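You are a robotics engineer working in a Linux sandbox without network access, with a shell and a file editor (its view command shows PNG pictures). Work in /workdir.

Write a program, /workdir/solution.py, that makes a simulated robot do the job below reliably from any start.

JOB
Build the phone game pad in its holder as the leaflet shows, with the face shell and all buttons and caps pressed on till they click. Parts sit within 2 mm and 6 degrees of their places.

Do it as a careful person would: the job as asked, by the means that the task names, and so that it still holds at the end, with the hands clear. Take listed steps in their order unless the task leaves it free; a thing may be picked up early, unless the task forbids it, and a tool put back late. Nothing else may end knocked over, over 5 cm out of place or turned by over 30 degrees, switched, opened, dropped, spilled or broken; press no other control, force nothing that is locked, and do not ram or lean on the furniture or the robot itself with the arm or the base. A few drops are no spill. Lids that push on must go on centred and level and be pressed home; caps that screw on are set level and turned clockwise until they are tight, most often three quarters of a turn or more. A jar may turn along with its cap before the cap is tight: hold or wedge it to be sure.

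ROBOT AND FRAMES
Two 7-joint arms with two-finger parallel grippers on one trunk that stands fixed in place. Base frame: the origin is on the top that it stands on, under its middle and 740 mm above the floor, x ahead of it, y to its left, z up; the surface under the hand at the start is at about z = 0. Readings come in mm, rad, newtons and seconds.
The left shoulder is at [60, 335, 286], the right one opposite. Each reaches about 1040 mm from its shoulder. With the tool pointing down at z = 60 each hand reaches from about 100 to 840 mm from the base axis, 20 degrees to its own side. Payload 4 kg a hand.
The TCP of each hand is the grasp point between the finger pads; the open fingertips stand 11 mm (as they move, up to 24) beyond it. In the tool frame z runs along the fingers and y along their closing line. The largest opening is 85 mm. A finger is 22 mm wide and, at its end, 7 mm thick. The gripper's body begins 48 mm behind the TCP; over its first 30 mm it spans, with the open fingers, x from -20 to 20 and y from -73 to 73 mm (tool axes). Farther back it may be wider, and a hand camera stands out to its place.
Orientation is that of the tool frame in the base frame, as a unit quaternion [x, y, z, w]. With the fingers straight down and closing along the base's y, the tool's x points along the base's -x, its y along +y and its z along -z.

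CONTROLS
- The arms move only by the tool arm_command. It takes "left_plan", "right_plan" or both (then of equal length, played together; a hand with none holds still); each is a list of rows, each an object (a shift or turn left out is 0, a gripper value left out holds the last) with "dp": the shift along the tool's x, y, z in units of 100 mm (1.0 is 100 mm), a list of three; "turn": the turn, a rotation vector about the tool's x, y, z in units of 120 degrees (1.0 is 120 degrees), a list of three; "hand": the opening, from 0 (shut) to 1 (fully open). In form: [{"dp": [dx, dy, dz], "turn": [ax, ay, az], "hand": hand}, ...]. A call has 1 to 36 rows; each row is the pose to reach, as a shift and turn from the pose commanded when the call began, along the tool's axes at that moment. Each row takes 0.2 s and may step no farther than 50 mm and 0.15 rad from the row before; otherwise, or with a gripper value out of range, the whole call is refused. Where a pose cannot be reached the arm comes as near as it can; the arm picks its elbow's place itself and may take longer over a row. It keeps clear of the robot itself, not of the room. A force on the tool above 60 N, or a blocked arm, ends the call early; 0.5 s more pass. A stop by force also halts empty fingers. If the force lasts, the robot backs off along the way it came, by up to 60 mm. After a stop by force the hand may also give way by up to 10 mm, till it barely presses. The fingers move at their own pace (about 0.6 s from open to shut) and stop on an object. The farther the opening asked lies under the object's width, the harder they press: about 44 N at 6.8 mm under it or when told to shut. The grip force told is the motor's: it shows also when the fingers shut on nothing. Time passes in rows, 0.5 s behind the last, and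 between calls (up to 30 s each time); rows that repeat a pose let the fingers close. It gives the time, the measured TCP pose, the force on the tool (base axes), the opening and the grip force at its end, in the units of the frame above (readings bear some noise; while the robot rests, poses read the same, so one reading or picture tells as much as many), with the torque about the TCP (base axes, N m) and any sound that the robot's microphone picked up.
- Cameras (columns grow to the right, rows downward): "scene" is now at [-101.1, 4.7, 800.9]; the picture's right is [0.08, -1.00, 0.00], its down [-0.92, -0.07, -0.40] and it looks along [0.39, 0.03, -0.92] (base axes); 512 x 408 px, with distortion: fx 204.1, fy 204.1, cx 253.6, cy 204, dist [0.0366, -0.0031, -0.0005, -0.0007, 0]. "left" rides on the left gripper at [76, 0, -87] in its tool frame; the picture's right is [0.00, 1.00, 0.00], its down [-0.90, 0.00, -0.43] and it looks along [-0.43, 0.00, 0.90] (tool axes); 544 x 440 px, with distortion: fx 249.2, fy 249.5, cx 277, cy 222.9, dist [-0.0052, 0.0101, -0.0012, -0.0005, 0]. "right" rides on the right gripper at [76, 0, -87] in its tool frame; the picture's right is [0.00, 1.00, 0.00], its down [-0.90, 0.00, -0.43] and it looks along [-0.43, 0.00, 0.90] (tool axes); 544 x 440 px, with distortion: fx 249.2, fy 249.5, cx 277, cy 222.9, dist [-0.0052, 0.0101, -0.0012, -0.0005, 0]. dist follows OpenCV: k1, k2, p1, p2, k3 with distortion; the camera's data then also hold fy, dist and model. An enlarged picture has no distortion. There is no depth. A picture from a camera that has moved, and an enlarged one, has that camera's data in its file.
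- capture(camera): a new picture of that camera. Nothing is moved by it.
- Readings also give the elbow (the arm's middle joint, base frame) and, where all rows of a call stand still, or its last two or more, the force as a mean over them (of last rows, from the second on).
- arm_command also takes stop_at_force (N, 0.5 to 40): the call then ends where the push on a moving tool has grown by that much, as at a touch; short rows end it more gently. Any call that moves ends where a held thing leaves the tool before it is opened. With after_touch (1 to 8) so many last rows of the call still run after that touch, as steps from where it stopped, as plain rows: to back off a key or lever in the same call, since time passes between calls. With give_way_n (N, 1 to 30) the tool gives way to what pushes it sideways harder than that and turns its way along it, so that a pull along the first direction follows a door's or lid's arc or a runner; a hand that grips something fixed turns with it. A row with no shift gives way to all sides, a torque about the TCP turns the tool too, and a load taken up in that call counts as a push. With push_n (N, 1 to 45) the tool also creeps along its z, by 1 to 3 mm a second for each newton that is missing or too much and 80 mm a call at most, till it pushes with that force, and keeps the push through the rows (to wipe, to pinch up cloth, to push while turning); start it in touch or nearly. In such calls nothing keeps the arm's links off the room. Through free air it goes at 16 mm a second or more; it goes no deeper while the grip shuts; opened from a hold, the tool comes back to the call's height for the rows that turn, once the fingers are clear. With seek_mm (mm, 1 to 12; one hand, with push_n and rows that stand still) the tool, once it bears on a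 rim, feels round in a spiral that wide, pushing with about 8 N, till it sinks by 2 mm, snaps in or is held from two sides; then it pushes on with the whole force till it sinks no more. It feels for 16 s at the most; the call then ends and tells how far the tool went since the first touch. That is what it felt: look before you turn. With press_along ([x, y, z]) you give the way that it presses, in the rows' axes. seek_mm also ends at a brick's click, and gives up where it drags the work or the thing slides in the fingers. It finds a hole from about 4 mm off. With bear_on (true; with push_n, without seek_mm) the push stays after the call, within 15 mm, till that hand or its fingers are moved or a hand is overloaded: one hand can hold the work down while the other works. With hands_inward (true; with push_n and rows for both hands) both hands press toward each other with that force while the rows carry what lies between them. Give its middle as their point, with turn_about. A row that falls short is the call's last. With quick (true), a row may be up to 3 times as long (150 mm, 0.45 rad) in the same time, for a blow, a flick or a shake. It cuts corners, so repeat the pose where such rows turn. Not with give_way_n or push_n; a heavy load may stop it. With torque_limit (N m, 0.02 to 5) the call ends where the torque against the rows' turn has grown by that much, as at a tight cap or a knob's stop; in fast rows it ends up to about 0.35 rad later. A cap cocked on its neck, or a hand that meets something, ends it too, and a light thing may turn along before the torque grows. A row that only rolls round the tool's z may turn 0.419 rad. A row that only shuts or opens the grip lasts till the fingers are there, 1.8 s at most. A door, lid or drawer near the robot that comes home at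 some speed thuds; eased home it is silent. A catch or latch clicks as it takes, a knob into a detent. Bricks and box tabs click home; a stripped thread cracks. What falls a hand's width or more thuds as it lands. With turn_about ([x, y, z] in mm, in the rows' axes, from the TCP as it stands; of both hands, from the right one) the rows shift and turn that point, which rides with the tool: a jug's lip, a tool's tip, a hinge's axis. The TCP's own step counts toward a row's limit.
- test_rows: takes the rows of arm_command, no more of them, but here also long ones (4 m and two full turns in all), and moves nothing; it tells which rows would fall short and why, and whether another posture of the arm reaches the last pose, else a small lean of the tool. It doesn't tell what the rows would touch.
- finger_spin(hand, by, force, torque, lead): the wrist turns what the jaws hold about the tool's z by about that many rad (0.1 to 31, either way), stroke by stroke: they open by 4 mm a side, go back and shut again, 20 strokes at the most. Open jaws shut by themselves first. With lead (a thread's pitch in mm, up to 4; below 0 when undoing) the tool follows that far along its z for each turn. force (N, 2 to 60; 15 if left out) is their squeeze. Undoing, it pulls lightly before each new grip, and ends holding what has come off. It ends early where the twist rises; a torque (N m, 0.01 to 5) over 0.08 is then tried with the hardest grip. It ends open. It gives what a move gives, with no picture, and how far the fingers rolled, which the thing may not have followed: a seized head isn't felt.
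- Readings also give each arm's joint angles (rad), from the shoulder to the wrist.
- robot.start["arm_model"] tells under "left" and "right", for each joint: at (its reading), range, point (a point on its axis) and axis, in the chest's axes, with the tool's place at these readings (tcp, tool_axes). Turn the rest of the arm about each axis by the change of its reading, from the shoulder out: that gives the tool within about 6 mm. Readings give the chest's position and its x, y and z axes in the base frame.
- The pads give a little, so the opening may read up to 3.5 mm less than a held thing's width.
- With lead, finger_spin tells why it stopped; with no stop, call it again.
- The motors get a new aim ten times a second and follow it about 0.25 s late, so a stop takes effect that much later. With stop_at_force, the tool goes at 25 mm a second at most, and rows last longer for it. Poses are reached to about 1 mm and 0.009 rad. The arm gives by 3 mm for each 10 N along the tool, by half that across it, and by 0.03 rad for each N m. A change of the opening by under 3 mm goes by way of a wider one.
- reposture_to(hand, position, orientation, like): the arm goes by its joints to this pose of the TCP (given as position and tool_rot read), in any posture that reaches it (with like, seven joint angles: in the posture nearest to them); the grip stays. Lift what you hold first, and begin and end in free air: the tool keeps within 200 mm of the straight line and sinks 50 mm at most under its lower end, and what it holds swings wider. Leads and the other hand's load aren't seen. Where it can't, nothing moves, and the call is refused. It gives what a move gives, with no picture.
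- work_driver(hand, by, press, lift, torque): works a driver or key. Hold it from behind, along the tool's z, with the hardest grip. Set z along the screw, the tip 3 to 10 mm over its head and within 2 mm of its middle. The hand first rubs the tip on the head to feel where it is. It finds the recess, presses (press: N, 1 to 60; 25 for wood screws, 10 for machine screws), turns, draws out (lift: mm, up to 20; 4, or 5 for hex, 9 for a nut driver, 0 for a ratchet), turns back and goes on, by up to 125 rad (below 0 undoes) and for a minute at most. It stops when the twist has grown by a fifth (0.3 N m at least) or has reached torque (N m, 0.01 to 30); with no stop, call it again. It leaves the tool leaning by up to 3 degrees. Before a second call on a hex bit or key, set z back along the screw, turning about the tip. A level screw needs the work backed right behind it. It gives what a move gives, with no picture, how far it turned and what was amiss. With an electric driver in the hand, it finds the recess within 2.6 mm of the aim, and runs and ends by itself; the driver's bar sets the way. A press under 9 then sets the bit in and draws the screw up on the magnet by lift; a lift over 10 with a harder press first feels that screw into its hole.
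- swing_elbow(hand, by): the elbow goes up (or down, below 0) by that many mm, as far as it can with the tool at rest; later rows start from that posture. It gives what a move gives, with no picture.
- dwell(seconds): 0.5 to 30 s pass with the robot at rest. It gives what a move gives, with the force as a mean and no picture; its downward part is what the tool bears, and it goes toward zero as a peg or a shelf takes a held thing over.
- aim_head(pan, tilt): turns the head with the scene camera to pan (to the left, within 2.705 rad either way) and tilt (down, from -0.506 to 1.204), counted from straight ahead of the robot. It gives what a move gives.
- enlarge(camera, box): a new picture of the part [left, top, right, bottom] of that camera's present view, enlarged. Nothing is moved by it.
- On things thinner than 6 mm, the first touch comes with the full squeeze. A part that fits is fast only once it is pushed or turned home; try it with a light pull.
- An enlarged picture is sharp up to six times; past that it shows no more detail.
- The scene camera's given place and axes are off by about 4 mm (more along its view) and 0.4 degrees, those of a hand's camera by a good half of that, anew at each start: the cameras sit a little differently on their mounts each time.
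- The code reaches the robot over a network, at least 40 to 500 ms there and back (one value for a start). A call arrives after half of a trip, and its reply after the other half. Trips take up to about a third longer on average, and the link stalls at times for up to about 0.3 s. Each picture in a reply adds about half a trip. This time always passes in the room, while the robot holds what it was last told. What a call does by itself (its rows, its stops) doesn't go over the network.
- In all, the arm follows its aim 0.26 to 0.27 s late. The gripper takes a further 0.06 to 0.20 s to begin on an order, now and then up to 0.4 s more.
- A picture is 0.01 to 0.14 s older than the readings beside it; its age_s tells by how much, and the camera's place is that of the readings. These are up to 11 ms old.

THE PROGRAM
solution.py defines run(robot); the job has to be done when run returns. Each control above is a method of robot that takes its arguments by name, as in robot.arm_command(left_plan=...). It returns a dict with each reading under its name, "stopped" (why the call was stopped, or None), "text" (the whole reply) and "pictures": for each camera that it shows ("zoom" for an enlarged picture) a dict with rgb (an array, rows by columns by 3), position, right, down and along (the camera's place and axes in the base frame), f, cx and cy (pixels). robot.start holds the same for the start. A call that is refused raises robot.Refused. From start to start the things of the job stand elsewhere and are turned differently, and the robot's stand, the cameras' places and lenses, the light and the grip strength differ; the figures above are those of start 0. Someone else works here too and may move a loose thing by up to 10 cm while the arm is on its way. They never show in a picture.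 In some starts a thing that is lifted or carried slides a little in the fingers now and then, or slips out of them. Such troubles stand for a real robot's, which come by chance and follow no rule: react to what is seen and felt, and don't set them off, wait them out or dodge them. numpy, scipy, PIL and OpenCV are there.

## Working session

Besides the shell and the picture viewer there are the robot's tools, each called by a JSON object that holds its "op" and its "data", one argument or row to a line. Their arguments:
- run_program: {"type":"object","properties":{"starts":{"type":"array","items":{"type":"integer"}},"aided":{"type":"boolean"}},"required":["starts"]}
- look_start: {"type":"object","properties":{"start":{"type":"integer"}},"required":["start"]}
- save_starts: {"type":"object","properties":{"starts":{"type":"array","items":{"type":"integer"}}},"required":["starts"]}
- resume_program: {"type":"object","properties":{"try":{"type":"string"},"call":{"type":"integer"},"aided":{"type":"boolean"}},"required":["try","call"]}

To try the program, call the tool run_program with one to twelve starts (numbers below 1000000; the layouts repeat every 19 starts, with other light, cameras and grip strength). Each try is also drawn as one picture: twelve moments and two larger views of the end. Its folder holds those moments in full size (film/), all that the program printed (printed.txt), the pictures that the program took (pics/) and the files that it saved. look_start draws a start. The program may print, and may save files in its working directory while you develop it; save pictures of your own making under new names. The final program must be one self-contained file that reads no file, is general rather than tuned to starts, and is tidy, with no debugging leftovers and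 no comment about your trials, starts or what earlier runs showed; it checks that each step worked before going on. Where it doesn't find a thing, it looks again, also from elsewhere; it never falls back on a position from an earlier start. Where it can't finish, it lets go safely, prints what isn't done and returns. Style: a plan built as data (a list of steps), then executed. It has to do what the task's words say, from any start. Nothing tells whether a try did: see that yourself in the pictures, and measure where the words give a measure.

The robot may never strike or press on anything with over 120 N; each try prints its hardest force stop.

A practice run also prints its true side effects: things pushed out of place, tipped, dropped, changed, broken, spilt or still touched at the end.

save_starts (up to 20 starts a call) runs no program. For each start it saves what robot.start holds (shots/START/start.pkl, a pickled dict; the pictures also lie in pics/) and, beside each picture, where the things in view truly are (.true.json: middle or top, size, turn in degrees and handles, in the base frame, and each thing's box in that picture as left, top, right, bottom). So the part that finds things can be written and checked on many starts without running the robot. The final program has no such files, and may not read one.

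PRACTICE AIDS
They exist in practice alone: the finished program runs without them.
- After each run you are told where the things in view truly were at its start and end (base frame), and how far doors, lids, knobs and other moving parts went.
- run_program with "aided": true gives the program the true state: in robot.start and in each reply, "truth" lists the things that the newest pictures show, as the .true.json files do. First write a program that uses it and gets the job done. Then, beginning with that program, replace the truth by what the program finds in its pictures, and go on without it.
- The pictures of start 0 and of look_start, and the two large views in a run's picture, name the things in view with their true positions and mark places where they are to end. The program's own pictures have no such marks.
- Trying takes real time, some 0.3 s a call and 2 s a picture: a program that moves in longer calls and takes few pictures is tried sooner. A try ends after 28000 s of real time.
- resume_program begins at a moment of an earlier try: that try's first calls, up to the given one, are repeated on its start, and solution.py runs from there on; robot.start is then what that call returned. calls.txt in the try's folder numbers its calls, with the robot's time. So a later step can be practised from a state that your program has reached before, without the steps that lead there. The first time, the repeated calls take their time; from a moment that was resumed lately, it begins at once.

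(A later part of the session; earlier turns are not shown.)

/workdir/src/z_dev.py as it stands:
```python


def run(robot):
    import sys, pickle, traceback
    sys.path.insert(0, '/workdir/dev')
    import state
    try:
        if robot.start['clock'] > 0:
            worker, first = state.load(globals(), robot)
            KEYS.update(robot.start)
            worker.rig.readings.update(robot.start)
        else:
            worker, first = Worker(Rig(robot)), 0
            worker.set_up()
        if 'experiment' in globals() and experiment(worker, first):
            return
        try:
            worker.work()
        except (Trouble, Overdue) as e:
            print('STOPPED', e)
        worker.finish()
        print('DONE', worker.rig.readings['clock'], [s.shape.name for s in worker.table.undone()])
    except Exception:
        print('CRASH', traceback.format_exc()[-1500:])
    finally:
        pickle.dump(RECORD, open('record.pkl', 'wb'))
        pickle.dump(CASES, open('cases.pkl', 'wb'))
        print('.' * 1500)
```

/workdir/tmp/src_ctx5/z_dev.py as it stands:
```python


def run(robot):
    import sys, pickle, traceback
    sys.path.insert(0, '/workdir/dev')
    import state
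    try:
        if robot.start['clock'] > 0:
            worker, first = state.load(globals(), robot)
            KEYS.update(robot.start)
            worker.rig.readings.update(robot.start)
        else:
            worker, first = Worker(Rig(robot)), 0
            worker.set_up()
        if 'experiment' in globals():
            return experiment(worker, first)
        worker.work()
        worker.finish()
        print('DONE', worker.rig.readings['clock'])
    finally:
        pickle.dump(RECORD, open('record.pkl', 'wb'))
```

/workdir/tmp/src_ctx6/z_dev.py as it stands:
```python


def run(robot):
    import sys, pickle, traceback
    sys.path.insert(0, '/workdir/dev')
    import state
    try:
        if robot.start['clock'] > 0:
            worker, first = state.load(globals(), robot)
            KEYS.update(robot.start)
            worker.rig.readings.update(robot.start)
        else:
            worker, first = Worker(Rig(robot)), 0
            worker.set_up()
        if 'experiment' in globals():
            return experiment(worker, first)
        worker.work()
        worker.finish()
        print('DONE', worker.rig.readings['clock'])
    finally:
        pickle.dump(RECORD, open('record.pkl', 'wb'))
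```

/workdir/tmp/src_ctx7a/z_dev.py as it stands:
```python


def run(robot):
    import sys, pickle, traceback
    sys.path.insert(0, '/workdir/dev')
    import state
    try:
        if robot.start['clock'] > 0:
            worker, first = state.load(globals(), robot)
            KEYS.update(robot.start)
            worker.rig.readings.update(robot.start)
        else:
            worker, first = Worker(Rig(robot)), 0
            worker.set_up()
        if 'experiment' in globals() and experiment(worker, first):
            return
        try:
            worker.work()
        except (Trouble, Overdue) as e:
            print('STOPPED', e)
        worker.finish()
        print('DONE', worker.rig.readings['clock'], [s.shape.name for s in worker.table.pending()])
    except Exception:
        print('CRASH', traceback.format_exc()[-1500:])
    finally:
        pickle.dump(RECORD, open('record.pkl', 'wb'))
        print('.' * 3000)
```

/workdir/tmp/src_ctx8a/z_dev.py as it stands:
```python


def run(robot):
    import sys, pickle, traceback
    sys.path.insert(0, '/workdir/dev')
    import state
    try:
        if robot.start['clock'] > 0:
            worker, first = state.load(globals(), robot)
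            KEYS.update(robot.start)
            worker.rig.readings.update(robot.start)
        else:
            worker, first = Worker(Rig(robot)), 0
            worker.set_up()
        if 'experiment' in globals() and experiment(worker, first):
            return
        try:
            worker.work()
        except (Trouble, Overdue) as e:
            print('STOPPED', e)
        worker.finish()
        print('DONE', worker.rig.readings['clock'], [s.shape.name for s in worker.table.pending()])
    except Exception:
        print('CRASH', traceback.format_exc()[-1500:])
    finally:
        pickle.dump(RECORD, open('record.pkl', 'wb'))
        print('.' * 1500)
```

```bash
cd /workdir && wc -l src/* && cat build.sh
```

```text
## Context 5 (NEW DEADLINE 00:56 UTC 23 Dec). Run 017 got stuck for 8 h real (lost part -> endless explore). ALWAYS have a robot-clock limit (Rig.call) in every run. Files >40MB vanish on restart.
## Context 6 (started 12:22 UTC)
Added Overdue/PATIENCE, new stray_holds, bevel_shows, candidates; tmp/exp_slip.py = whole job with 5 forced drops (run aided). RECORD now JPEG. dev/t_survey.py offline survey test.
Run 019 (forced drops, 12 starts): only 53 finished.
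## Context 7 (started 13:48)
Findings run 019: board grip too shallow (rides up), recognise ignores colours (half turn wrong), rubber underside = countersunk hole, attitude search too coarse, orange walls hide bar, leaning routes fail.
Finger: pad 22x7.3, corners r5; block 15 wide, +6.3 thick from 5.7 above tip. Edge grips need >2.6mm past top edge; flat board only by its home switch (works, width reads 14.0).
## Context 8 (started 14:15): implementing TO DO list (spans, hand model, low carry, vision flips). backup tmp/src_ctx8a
   240 src/a_head.py
   221 src/b_parts.py
   465 src/c_vision.py
   254 src/d_robot.py
   182 src/e_table.py
   353 src/f_plan.py
   588 src/g_work.py
    28 src/z_dev.py
  2331 total
#!/bin/bash
# build.sh [final | extra.py]: dev/core.py always has the #D lines; solution.py has them (and the dev driver) unless "final"
cd /workdir; cat src/[a-y]_*.py > dev/core.py
if [ "$1" = final ]; then grep -v '#D$' dev/core.py | python3 -c "
import sys,re
s=sys.stdin.read(); s=re.sub(r'\n{4,}','\n\n\n',s); print(s.rstrip())" > solution.py
else cat dev/core.py src/z_dev.py $1 > solution.py; fi
```

```bash
cd /workdir && cat src/g_work.py
```

```text
# ---------------------------------------------------------------- looking round

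class Scout:
    """Moves the arms about and finds out where things are."""

    def __init__(self, rig):
        self.rig = rig
        self.table = self.planner = None
        self.lens = None              # the head camera's view
        self.head = np.eye(4)         # the correction of its place
        self.held = None              # the thing in a hand, with its grip

    def travel(self, arm, target):
        """Takes the tool to a pose by a clear route, with the other arm out of the way."""
        self.park(self.rig.other(arm))
        self.drive(arm, target)

    def drive(self, arm, target):
        thing, load = None, None
        if self.held and self.held[1].arm is arm:
            thing, grip = self.held
            load = carry(inv(grip.hold), thing.shape.body.corners)
        route = self.planner.route(arm, target, load, thing)
        for joints in route[:-1]:
            arm.swing(joints, arm.forward(joints)[0])
        if np.abs(route[-1] - arm.joints).max() > 0.01:
            arm.swing(route[-1], target)

    def park(self, arm):
        if np.abs(arm.joints - arm.parked).max() > 0.05:
            self.drive(arm, arm.forward(arm.parked)[0])

    def head_pictures(self):
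        """The table in enlarged pictures of the head camera."""
        self.rig.call('aim_head', pan=0.0, tilt=1.1)
        self.lens = View(self.rig.call('capture', camera='scene')['pictures']['scene'])
        cells = [spots(rounded(290, 335, 0, x, y), 0) for x in (620, 350, 80) for y in range(-660, 661, 330)]
        return [self.rig.enlarge('scene', self.lens, cell) for cell in cells]

    def overhead(self, views):
        return Overhead(views, MAST + [s for arm in self.rig.arms for s in arm.solids(arm.joints)])

    def set_up(self):
        """Finds the fixed things, calibrates the cameras on the holder and looks for the parts."""
        for arm in self.rig.arms:
            target = pose(arm.base[0] + 270, arm.base[1], 430) @ DOWN
            arm.parked = arm.posture(target)
            arm.swing(arm.parked, target)
        pictures = self.head_pictures()
        hiding = MAST + [s for arm in self.rig.arms for s in arm.solids(arm.joints)]
        self.table = Table(Overhead([View(p) for p in pictures], hiding))
        close = self.rig.enlarge('scene', self.lens, carry(self.table.holder, spots(rounded(230, 140), 12)))
        self.planner = Planner(self.rig, self.table)
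        for arm in self.rig.arms:
            arm.parked = self.planner.waiting_posture(arm)
        for arm in self.rig.arms[::-1]:
            if not (self.calibrate(arm, 0.0) or self.calibrate(arm, 0.3)):
                raise Trouble('the %s camera does not show the holder well' % arm.side)
        holder = self.rig.arms[0].holder
        self.head, _, shares = calibrate([View(close)], HOLDER, holder, np.zeros(6), 4.5)
        log('head', untwist(self.head) * [1, 1, 1, 1e3, 1e3, 1e3], shares)  #D
        views = [View(p, self.head) for p in pictures]
        self.table = self.planner.table = Table(Overhead(views, hiding))
        self.table.holder = holder
        self.table.find_parts(Overhead(views, hiding))
        log('missing', [s.name for s in self.table.missing()])  #D
        self.explore(list(self.table.missing()))
        for t in self.table.loose:  #D
            log(t.shape.name, t.place[:3, 3].round(), np.degrees(yaw_of(t.place)).round())  #D

    def calibrate(self, arm, turn):
        """Finds how the hand's camera sits on its mount, and where this arm has the holder; tells whether it has."""
        holder, views, tools = self.table.holder, [], []
        bearing = arm.bearing(holder[:, 3]) + turn
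        for roll, height, aside in ((-2.3, 190, 50), (-1.4, 90, -20), (-0.5, 170, -50), (0.5, 90, 20), (1.4, 150, 60),
                                    (2.3, 110, -40)):
            yaws = bearing + roll + np.array([0, 0.3, -0.3, 0.6, -0.6])
            tool = self.planner.viewpoint(arm, holder[:3, 3] + [0, 0, 12], height, yaws, aside)
            if tool is not None:
                self.travel(arm, tool)
                views.append(arm.look(carry(holder, spots(rounded(215, 125), 12))))
                tools.append(arm.tool)
        if len(views) < 3:
            return False
        slope = np.vstack([np.c_[tool[:3, :3], np.eye(3, 2)] for tool in tools])
        gaps = np.concatenate([(tool - view.told)[:3, 3] for tool, view in zip(tools, views)])
        arm.offset = pose(*np.linalg.lstsq(slope, gaps, rcond=None)[0][3:])
        for view in views:
            view.camera = view.told = arm.offset @ view.told
        arm.correction, arm.holder, shares = calibrate(views, HOLDER, holder, (20, 20, 0, 0, 0, 0.1))
        log(arm.side, 'calibrated', arm.offset[:2, 3], untwist(arm.correction) * [1, 1, 1, 1e3, 1e3, 1e3], arm.holder[:2, 3], np.degrees(yaw_of(arm.holder)), shares)  #D
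        if shares.min() < 0.45:
            return False
        mounts = [inv(tool) @ view.told @ arm.correction for tool, view in zip(tools, views)]
        arm.mount = mounts[0] @ twist(np.mean([untwist(inv(mounts[0]) @ m) for m in mounts], 0))
        around = carry(arm.holder, rim(rounded(240, 150), 0, gap=5)[:, :3])
        arm.mat = np.median(tints_of(np.hstack([view.sample(view.project(around)[None], view.rgb) for view in views])[0]), 0)
        self.table.holder = arm.holder
        return True

    def view_from_above(self, point, height):
        """Brings a hand's camera over a point; gives the arm, or None."""
        for arm in sorted(self.rig.arms, key=lambda a: norm(point[:2] - a.base)):
            tool = self.planner.viewpoint(arm, point, height, arm.bearing(point) + np.array([0, 0.8, -0.8, 1.6, -1.6, 2.4, -2.4]))
            if tool is not None and self.visit(arm, tool):
                return arm
        return None

    def look_round(self, point):
        """Looks for missing parts round a point of the table, with a hand's camera; gives the views taken."""
        arm = self.view_from_above(point, 190)
        views = [self.overhead([arm.look(spots(circle(150, *point[:2]), 0))])] if arm else []
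        for view in views:
            self.table.find_parts(view)
        return views

    def visit(self, arm, tool):
        """Goes to a viewpoint; tells whether there was a way."""
        try:
            self.travel(arm, tool)
        except Refusal:
            return False
        return True

    def explore(self, shapes):
        """Looks into the places not yet seen until none of these shapes is missing; gives the views taken."""
        table, views = self.table, []
        table.unseen &= ~footprints(table.fixed() + [arm.solids(arm.parked)[0] for arm in self.rig.arms], 8)
        for _ in range(12):
            open_cells = ndimage.binary_erosion(table.unseen, iterations=3)
            if not (open_cells.any() and any(table.missing()[shape] for shape in shapes)):
                break
            weight = cv2.GaussianBlur(np.float32(open_cells), (0, 0), 25) * open_cells * (1.2 - CELL_X / AHEAD)
            cell = np.unravel_index(weight.argmax(), weight.shape)
            point = np.array([CELL_X[cell], CELL_Y[cell], 5.0])
            log('explore', point, [s.name for s in table.missing()])  #D
            views += self.look_round(point)
            table.unseen &= np.hypot(CELL_X - point[0], CELL_Y - point[1]) > 35
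        return views

    def survey(self):
        """Looks again where the loose parts lie, as far as the head camera shows the table; gives its view."""
        for arm in self.rig.arms:
            self.park(arm)
        view, table = self.overhead([View(p, self.head) for p in self.head_pictures()]), self.table
        before, table.loose = table.loose, [thing for thing in table.loose if thing.astray or thing.doubtful]
        hidden, table.unseen = ~ndimage.binary_erosion(view.free, iterations=5), table.mat.copy()
        table.find_parts(view)
        for old in before:
            there = [thing for thing in table.loose if old.overlaps(thing)]
            if not there and table.missing()[old.shape] and (hidden & footprints([old.body], 0)).any():
                table.loose.append(old)
            elif there and there[0].shape is old.shape and apart(there[0].place, old.place) < 5:
                there[0].doubtful = old.doubtful
        log('survey: missing', [s.name for s in table.missing()])  #D
        return view

    def views_round(self, shape, point, reach):
        """Pictures from several sides of the space within reach of a point, each with its odds for the shape."""
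        def viewpoints(arm):
            tools = (self.planner.viewpoint(arm, point, point[2] + 45 + 1.3 * reach, yaws, slants=(0.5, 0.35, 0.15))
                     for yaws in arm.bearing(point) + np.add.outer([-2.1, 0, 2.1], [0, 0.4, -0.4, 0.8, -0.8]))
            return arm, [tool for tool in tools if tool is not None]

        arm, tools = max(map(viewpoints, self.rig.arms), key=lambda v: len(v[1]) - norm(point[:2] - v[0].base) / 1000)
        views = []
        for tool in tools:
            if self.visit(arm, tool):
                if arm.width < WIDEST - 5:
                    arm.open_to(WIDEST)
                view = arm.look(np.vstack([spots(circle(reach, *point[:2]), point[2] + z) for z in (-10, 10)]))
                known = painted(view, self.table.distractions() + [*enumerate(view.blockers[:6], 200)])
                view.odds = odds_of(view, shape, arm.mat, point, known)
                views.append(view)
        return views

    def candidates(self, shape, point, reach):
        """The poses, the best first and each with its rating, in which a part may lie within reach of a point."""
        views, found = self.views_round(shape, point, reach), []
        if len(views) < 2:
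            return []
        for lead in [*gather(views, shape, point, reach, self.table.fixed(finely=True)), point]:
            place, rating = attitude(views, shape, lead)
            if not self.table.has(Thing(shape, place)):
                found.append((place, rating))
                if rating > 0.74:
                    break
        found.sort(key=lambda f: -f[1])
        for place, rating in found:  #D
            log('candidate', len(RECORD) - len(views), len(views), shape.name, reach, carry(place, shape.middle), 'tilt', np.degrees(tilt_of(place)), 'rating', rating)  #D
        for k in range(len(views) if found else 0):  #D
            RECORD[-1 - k] += (shape.name, found[0][0])  #D
        self.note_case(shape, point, reach, len(views), found)  #D
        return found

    def note_case(self, shape, point, reach, n, found):  #D
        t = self.table  #D
        CASES.append(dict(shape=shape.name, point=point, reach=reach, first=len(RECORD) - n, n=n, holder=t.holder, mat={a.side: a.mat for a in self.rig.arms}, built=[(PLAN.index(s), p) for s, p in t.built.items()], loose=[(x.shape.name, x.place) for x in t.loose], rests={s.name: [vars(p) for p in v] for s, v in t.rests.items()}, tall=[vars(p) for p in t.tall], found=found, truth=self.rig.readings.get('truth')))  #D

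    def examine(self, shape, point, reach=0):
        """Looks for a part that lies anyhow at a point or within reach of it; gives it, or None."""
        leads = [carry(place, shape.middle) for place, rating in self.candidates(shape, point, reach)
                 if rating > 0.47] if reach else [point]
        for lead in leads[:2]:
            for place, rating in self.candidates(shape, lead, shape.radius + 14)[:1]:
                if rating > 0.55:
                    return self.table.thing_at(shape, place)
        return None

    def leads(self, shape, point, near):
        """Where a lost part may be, as points with a reach: where it was last seen, on the holder, then all over the table."""
        table = self.table
        if near:
            yield point, 0
        yield point * [1, 1, 0] + [0, 0, 10], 125
        if norm(point[:2] - table.holder[:2, 3]) > 20:
            yield table.holder[:3, 3] + [0, 0, 25], 110
        for blob in self.survey().blobs(shape, 3):
            yield blob, 30
        for view in self.explore([shape]):
            for blob in view.blobs(shape, 1):
                yield blob, 30
        cells = np.dstack([CELL_X, CELL_Y])[45::90, 45::90][table.mat[45::90, 45::90]]
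        for cell in sorted(cells, key=lambda c: norm(c - point[:2])):
            yield np.r_[cell, 10], 125

    def track(self, shape, point, near=False):
        """Looks for a part that has fallen or toppled near a point; gives it if it was seen from close by."""
        self.table.traces[shape] = point
        for lead, reach in self.leads(shape, point, near):
            if not self.table.missing()[shape]:
                return None
            thing = self.examine(shape, lead, reach)
            if thing:
                self.table.loose.append(thing)
                return thing
        return None

    def find(self, shape):
        """Looks for a part of which there is no trace."""
        self.explore([shape])
        if self.table.missing()[shape]:
            self.track(shape, self.table.traces.get(shape, self.table.holder[:3, 3]))
        if not any(thing.shape is shape for thing in self.table.loose):
            raise Trouble('no %s is to be found' % shape.name)

    def inspect(self, arm, thing):
        """Measures a loose thing from close by; tells whether it stands there."""
        shape = thing.shape
        view = arm.look(carry(thing.place, shape.body.corners * [1 + 12 / shape.radius, 1 + 12 / shape.radius, 1]))
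        guesses = [pose(*thing.place[:2, 3], z, yaw_of(thing.place)) for z in {0.0, shape.rest}]
        try:
            place, share = max((recognise(view, shape, g, 12, 0.2) for g in guesses), key=lambda f: f[1])
        except Trouble:
            return False
        log('inspect', len(RECORD) - 1, shape.name, place[:3, 3], np.degrees(yaw_of(place)), 'moved', apart(place, thing.place), 'share', share)  #D
        if share > 0.55:
            thing.place = place
            self.table.note_stands()
        return share > 0.55

    def look_again(self, thing):
        """Looks for a thing that is not where or as it was thought to be."""
        table, point = self.table, thing.place[:3, 3] * [1, 1, 0] + [0, 0, 5]
        table.loose.remove(thing)
        table.mistaken = table.mistaken[-3:] + [thing]
        self.look_round(point)
        if table.missing()[thing.shape]:
            self.track(thing.shape, point)


# ---------------------------------------------------------------- doing the job

class Worker(Scout):
    """Carries the plan out."""

    def choose(self, things, step):
        """The thing to take next and the grip; also tells whether that grip serves for the seat."""
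        things = sorted(things, key=lambda t: apart(t.place, self.table.holder))
        for direct, thing in product((True, False), things):
            grip = self.planner.direct_grip(thing, step) if direct else self.planner.any_grip(thing)
            if grip:
                return thing, grip, direct
        self.planner.failures.clear()
        raise Trouble('no hand can get at the %s' % step.shape.name)

    @contextmanager
    def trying(self, arm, tool):
        """Notes a pose of the tool as one to avoid if what is done there goes wrong."""
        try:
            yield
        except Trouble as trouble:
            if not isinstance(trouble, Slip):
                self.planner.failures.append((arm, tool))
            raise

    def approach(self, thing, grip):
        """Brings the hand over a thing and measures it from there; tells whether the grip still suits."""
        before, tool = thing.place, self.planner.tool_at(thing.place, grip)
        log('grip', grip.arm.side, tool[:3, 3], np.degrees(yaw_of(tool)), 'opening', grip.opening, 'hold', untwist(grip.hold @ DOWN))  #D
        with self.trying(grip.arm, tool):
            self.travel(grip.arm, drawn_back(tool))
        grip.arm.open_to(min(WIDEST, grip.width + 30) if thing.shape.large else grip.opening)
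        if not self.inspect(grip.arm, thing):
            self.look_again(thing)
            return False
        tool, solids = self.planner.tool_at(thing.place, grip), self.planner.obstacles(grip.arm, thing)
        return (norm((before - thing.place)[:3, 3]) < 6 and abs(wrap(yaw_of(before) - yaw_of(thing.place))) < 0.3
                and self.planner.approach_room(tool, grip.width, grip.opening, solids) > 0.5)

    def grasp(self, thing, grip, tool):
        """Brings the fingers round a thing and shuts them."""
        arm, slack = grip.arm, 1.5 * thing.astray
        arm.move(drawn_back(tool, 22), width=grip.opening)
        arm.settle(drawn_back(tool, 22))
        thing.doubtful = True
        touched = arm.feel(tool, 4, 3)
        if not touched and norm((arm.tool - tool)[:3, 3]) > 0.9:
            touched = arm.feel(tool, 4)
        log('at grip', touched, untwist(inv(tool) @ arm.tool) * [1, 1, 1, 57, 57, 57], arm.read('ft_force'))  #D
        if norm((arm.tool - tool)[:3, 3]) > (1.4 + slack if touched else 2.5):
            arm.move(drawn_back(tool, 22), 8)
            raise Trouble('something is in the way of the fingers')
        least = 6 if grip.rough else grip.width
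        arm.open_to(least - 7)
        log('shut', arm.width, arm.read('finger_force'), untwist(inv(tool) @ arm.tool) * [1, 1, 1, 57, 57, 57])  #D
        if not max(least - 3.5, 3) < arm.width < grip.width + 1.5 + slack:
            arm.open_to(grip.opening)
            arm.move(drawn_back(tool, 22), 8)
            raise Trouble('the fingers did not get the %s' % thing.shape.name)

    def pick(self, thing, grip):
        """Takes a thing that has just been measured, and lifts it."""
        arm, tool = grip.arm, self.planner.tool_at(thing.place, grip)
        with self.trying(arm, tool):
            self.grasp(thing, grip, tool)
        shift = untwist(inv(arm.tool) @ thing.place @ pose(yaw=grip.turn) @ grip.hold)
        self.held = thing, replace(grip, hold=grip.hold @ pose(-shift[0], 0, -shift[2]), turn=0.0, deep=-shift[2])
        self.table.loose.remove(thing)
        self.rig.sounds = []
        arm.move(above(arm.tool, 12), 6)
        arm.move(drawn_back(tool, -CARRY / tool[2, 2]))

    def slid(self):
        """How far the held thing has shifted in the fingers."""
        thing, grip = self.held
        place, corners = grip.arm.tool @ inv(grip.hold), thing.shape.body.corners
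        view = grip.arm.look(carry(place, corners * 1.3))
        view.camera = grip.arm.tool @ grip.arm.mount
        seen, share = fit([view], thing.shape, place, (1, 1, 0, 0, 0, 0.03), (2, 1.2, 0.8, 0.5, 0.4))
        log('in hand', len(RECORD) - 1, untwist(inv(grip.arm.tool) @ seen @ grip.hold)[[0, 1, 5]] * [1, 1, 57], 'share', share, 'width', grip.arm.width)  #D
        RECORD[-1] = RECORD[-1][:5] + (view.camera,) + RECORD[-1][6:] + (thing.shape.name, place)  #D
        return norm(carry(seen, corners) - carry(place, corners)).max() if share > 0.45 else np.inf

    def let_go(self, spare):
        thing, grip = self.held
        self.held = None
        grip.arm.open_to(grip.width + spare)

    def set_down(self):
        """Sets the held thing down on a free part of the mat."""
        thing, grip = self.held
        arm = grip.arm
        for place in islice(self.planner.free_places(thing, grip), 8):
            tool = self.planner.tool_at(place, grip)
            if self.visit(arm, above(tool)):
                break
            self.planner.failures.append((arm, tool))
        else:
            raise Trouble('there is no free place for the %s' % thing.shape.name)
        log('set down', place[:3, 3], 'tilt', np.degrees(tilt_of(place)), 'lean', 180 - np.degrees(tilt_of(tool)), 'fall', (tool - place @ grip.hold)[2, 3])  #D
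        with self.trying(arm, tool):
            arm.move(above(tool, 12))
            arm.feel(above(tool, -6), 2.5, 1.2)
        log('on mat', (arm.tool - tool)[:3, 3], arm.read('ft_force'))  #D
        middle = carry(arm.tool @ inv(grip.hold), thing.shape.middle)
        self.table.loose.append(Thing(thing.shape, pose(*middle[:2], 0, yaw_of(place)), doubtful=thing.astray))
        self.let_go(8)
        arm.move(above(drawn_back(arm.tool, 10), 2), 5)
        arm.move(above(drawn_back(tool, 20)))

    def rescue(self, thing):
        """Takes a thing that is astray and stands it on the mat, or turns it toward that."""
        grip = self.planner.stray_grip(thing)
        if not grip:
            self.planner.failures.clear()
            raise Trouble('no hand can get at the fallen %s' % thing.shape.name)
        tool = self.planner.tool_at(thing.place, grip)
        log('stray grip', grip.arm.side, tool[:3, 3], 'width', grip.width, grip.opening, 'lean', 180 - np.degrees(tilt_of(tool)), 'rough' * grip.rough)  #D
        with self.trying(grip.arm, tool):
            self.travel(grip.arm, drawn_back(tool))
        if apart(thing.place, self.table.holder) < 80 + thing.shape.radius:
            self.table.shake()
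        self.pick(thing, grip)
        self.set_down()

    def insert(self, step):
        """Puts the held thing in its seat and lets go of it."""
        def proud():
            return (arm.tool - tool)[2, 3] > step.let_go + max(1.3, 0.25 * step.depth)

        def lean_on():
            arm.move(drawn_back(arm.tool, -2.5), 1)
            log('leant', untwist(inv(tool) @ arm.tool) * [1, 1, 1, 57, 57, 57], arm.read('ft_force'))  #D

        thing, grip = self.held
        arm, seat = grip.arm, self.table.seat(step)
        tool = arm.holder @ seat @ grip.hold
        tool = pose(*getattr(self, 'test', (0, 0))) @ tool  #D
        self.travel(arm, drawn_back(tool, CARRY))
        if self.slid() > 2:
            raise Trouble('the %s has slid in the fingers' % thing.shape.name)
        arm.settle(drawn_back(tool, step.depth + 4))
        log('over seat', untwist(inv(tool) @ arm.tool) * [1, 1, 1, 57, 57, 57])  #D
        touched = arm.feel(drawn_back(tool, step.let_go + grip.deep if step.let_go else -4), 8, 1.5)
        log('in seat', touched, untwist(inv(tool) @ arm.tool) * [1, 1, 1, 57, 57, 57], arm.read('ft_force'), 'deep', grip.deep)  #D
        for remedy in (lean_on, arm.seek, lean_on):
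            if proud():
                remedy()
        if proud():
            raise Trouble('the %s does not go in' % thing.shape.name)
        if apart(arm.tool, tool) > 0.7 and not step.press:
            arm.aim = arm.tool
            arm.settle(pose(z=(arm.tool - tool)[2, 3]) @ tool, 0.5)
            log('centred', untwist(inv(tool) @ arm.tool) * [1, 1, 1, 57, 57, 57], arm.read('ft_force'))  #D
        self.table.built[step] = seat
        self.let_go(3.5)
        arm.move(drawn_back(arm.tool, 10), 5)
        arm.move(drawn_back(tool, 40))

    def press(self, arm, step):
        """Presses a part with the shut fingers; tells whether it has clicked."""
        def clicked():
            return self.rig.sounds.count('snap') > self.rig.sounds.count('pop')

        top = arm.holder @ self.table.built[step] @ pose(z=step.shape.height + fingertip(0))
        top = pose(*top[:3, 3], yaw_of(arm.tool)) @ DOWN
        arm.open_to(0)
        arm.settle(drawn_back(top, 10), 0.6)
        for force in (step.press, 2 * step.press):
            arm.feel(top @ pose(z=0.4 * force + 2), force, 1)
            log('press', force, untwist(inv(top) @ arm.tool)[:3], arm.read('ft_force'))  #D
            if clicked() or (arm.tool - top)[2, 3] > 4.5:
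                break
        arm.move(drawn_back(top, 40))
        return clicked()

    def sits(self, arm, step):
        """Looks whether a step's part is in its place."""
        shape, place = step.shape, arm.holder @ self.table.built[step]
        view = arm.look(carry(place, shape.body.corners * (1 + 14 / shape.radius)))
        seen, share = fit([view], shape, place, UPRIGHT, (2, 1.2, 0.8, 0.5, 0.4))
        log('placed', len(RECORD) - 1, untwist(inv(place) @ seen)[[0, 1, 5]] * [1, 1, 57], share)  #D
        RECORD[-1] += (shape.name, place)  #D
        good = share > 0.5 and apart(seen, place) < 1.9 and abs(wrap(yaw_of(seen) - yaw_of(place))) < 0.09
        if good and shape.large:
            self.table.built[step] = inv(arm.holder) @ seen
        return good

    def secure(self, step, arm=None):
        """Presses the part in a step's seat on, if it has to click, and checks it; else the step counts as not done."""
        table = self.table
        seat = Thing(step.shape, table.holder @ table.built[step])
        arm = arm or self.view_from_above(seat.middle, 100)
        if not arm:
            raise Trouble('no hand gets to the %s' % step.shape.name)
        clicked = step.press and self.press(arm, step)
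        arm.open_to(WIDEST if step.shape.large else 40)
        if (self.sits(arm, step) and not step.press) or clicked:
            table.checked |= {*table.built} if step.shape.large else {step}
        else:
            print('TAKE BACK', clicked)  #D
            del table.built[step]
            table.shake()
            self.track(step.shape, seat.middle, near=True)

    def reconsider(self, thing):
        """Looks at a thing from several sides, and puts down how it lies."""
        self.table.loose.remove(thing)
        seen = self.examine(thing.shape, thing.middle)
        if seen:
            self.table.loose.append(seen)
        else:
            self.track(thing.shape, thing.middle)

    def advance(self):
        """Does the next thing that brings the plan on."""
        table = self.table
        for thing in table.loose:
            if thing.astray:
                return self.reconsider(thing) if thing.doubtful else self.rescue(thing)
        for step in reversed(table.built):
            if step not in table.checked:
                return self.secure(step)
        step = table.pending()[0]
        things = [thing for thing in table.loose if thing.shape is step.shape]
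        if not things:
            return self.find(step.shape)
        for thing in things:
            if thing.doubtful:
                return self.reconsider(thing)
        thing, grip, direct = self.choose(things, step)
        if self.approach(thing, grip):
            self.pick(thing, grip)
            if not direct:
                return self.set_down()
            self.insert(step)
            self.secure(step, grip.arm)

    def retrieve(self, shape, point):
        """Finds a part that has slipped out of the fingers at a point; it may have fallen into its seat."""
        table = self.table
        if norm(point[:2] - table.holder[:2, 3]) < 130 + shape.radius:
            table.shake()
        thing = self.track(shape, point)
        for step in takewhile(lambda step: step.shape is shape, table.pending()):
            if thing and table.seats(thing, step):
                log('in its seat')  #D
                table.loose.remove(thing)
                table.built[step] = table.seat(step)

    def recover(self, trouble):
        """Gets the hands free and clear after something went wrong, and finds out how things lie."""
        thing, grip = self.held or (None, None)
        if thing and isinstance(trouble, Slip):
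            log('SLIP at', grip.arm.tool[:3, 3], self.rig.readings['clock'])  #D
            self.table.traces[thing.shape] = grip.arm.tool[:3, 3]
            self.let_go(10)
        for arm in self.rig.arms:
            if arm.tool[2, 3] < 90:
                arm.move(above(arm.tool, min(CARRY, 95 - arm.tool[2, 3])), 8)
        if self.held:
            self.set_down()
        elif thing:
            self.retrieve(thing.shape, self.table.traces[thing.shape])
        elif not isinstance(trouble, Refusal) and not any(thing.astray for thing in self.table.loose):
            self.survey()

    def work(self):
        """Does the steps of the plan in their order."""
        tries, trouble = Counter(), None
        while self.table.undone():
            step = self.table.undone()[0]
            self.checkpoint(step, tries)  #D
            tries[step] += 1
            if tries[step] > 50:
                raise trouble or Trouble('the %s does not come to its place' % step.shape.name)
            try:
                if trouble:
                    self.recover(trouble)
                else:
                    self.advance()
                trouble = None
            except Trouble as error:
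                trouble = error
                print('TROUBLE', error)  #D

    def checkpoint(self, step, tries):  #D
        if not tries[step]:  #D
            import state  #D
            state.save(globals(), self, PLAN.index(step))  #D
            print('---', PLAN.index(step), step.shape.name, self.rig.readings['clock'], 'call', self.rig.calls)  #D

    def finish(self):
        """Sets down what is still held and takes the hands clear."""
        self.rig.deadline = self.rig.readings['clock'] + 200
        if self.held:
            try:
                self.recover(None)
            except Trouble:
                if self.held:
                    arm = self.held[1].arm
                    arm.feel(pose(z=-arm.tool[2, 3]) @ arm.tool, 3, 5)
                    self.let_go(10)
                    arm.move(drawn_back(arm.tool))
        for arm in self.rig.arms:
            self.park(arm)


def run(robot):
    worker = Worker(Rig(robot))
    for stage in (lambda: (worker.set_up(), worker.work()), worker.finish):
        try:
            stage()
        except (Trouble, Overdue) as trouble:
            print('Stopped:', trouble)
    left = worker.table.undone() if worker.table else PLAN
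    print('Not done: ' + ', '.join(step.shape.name for step in left) if left else 'The game pad is built.')
```

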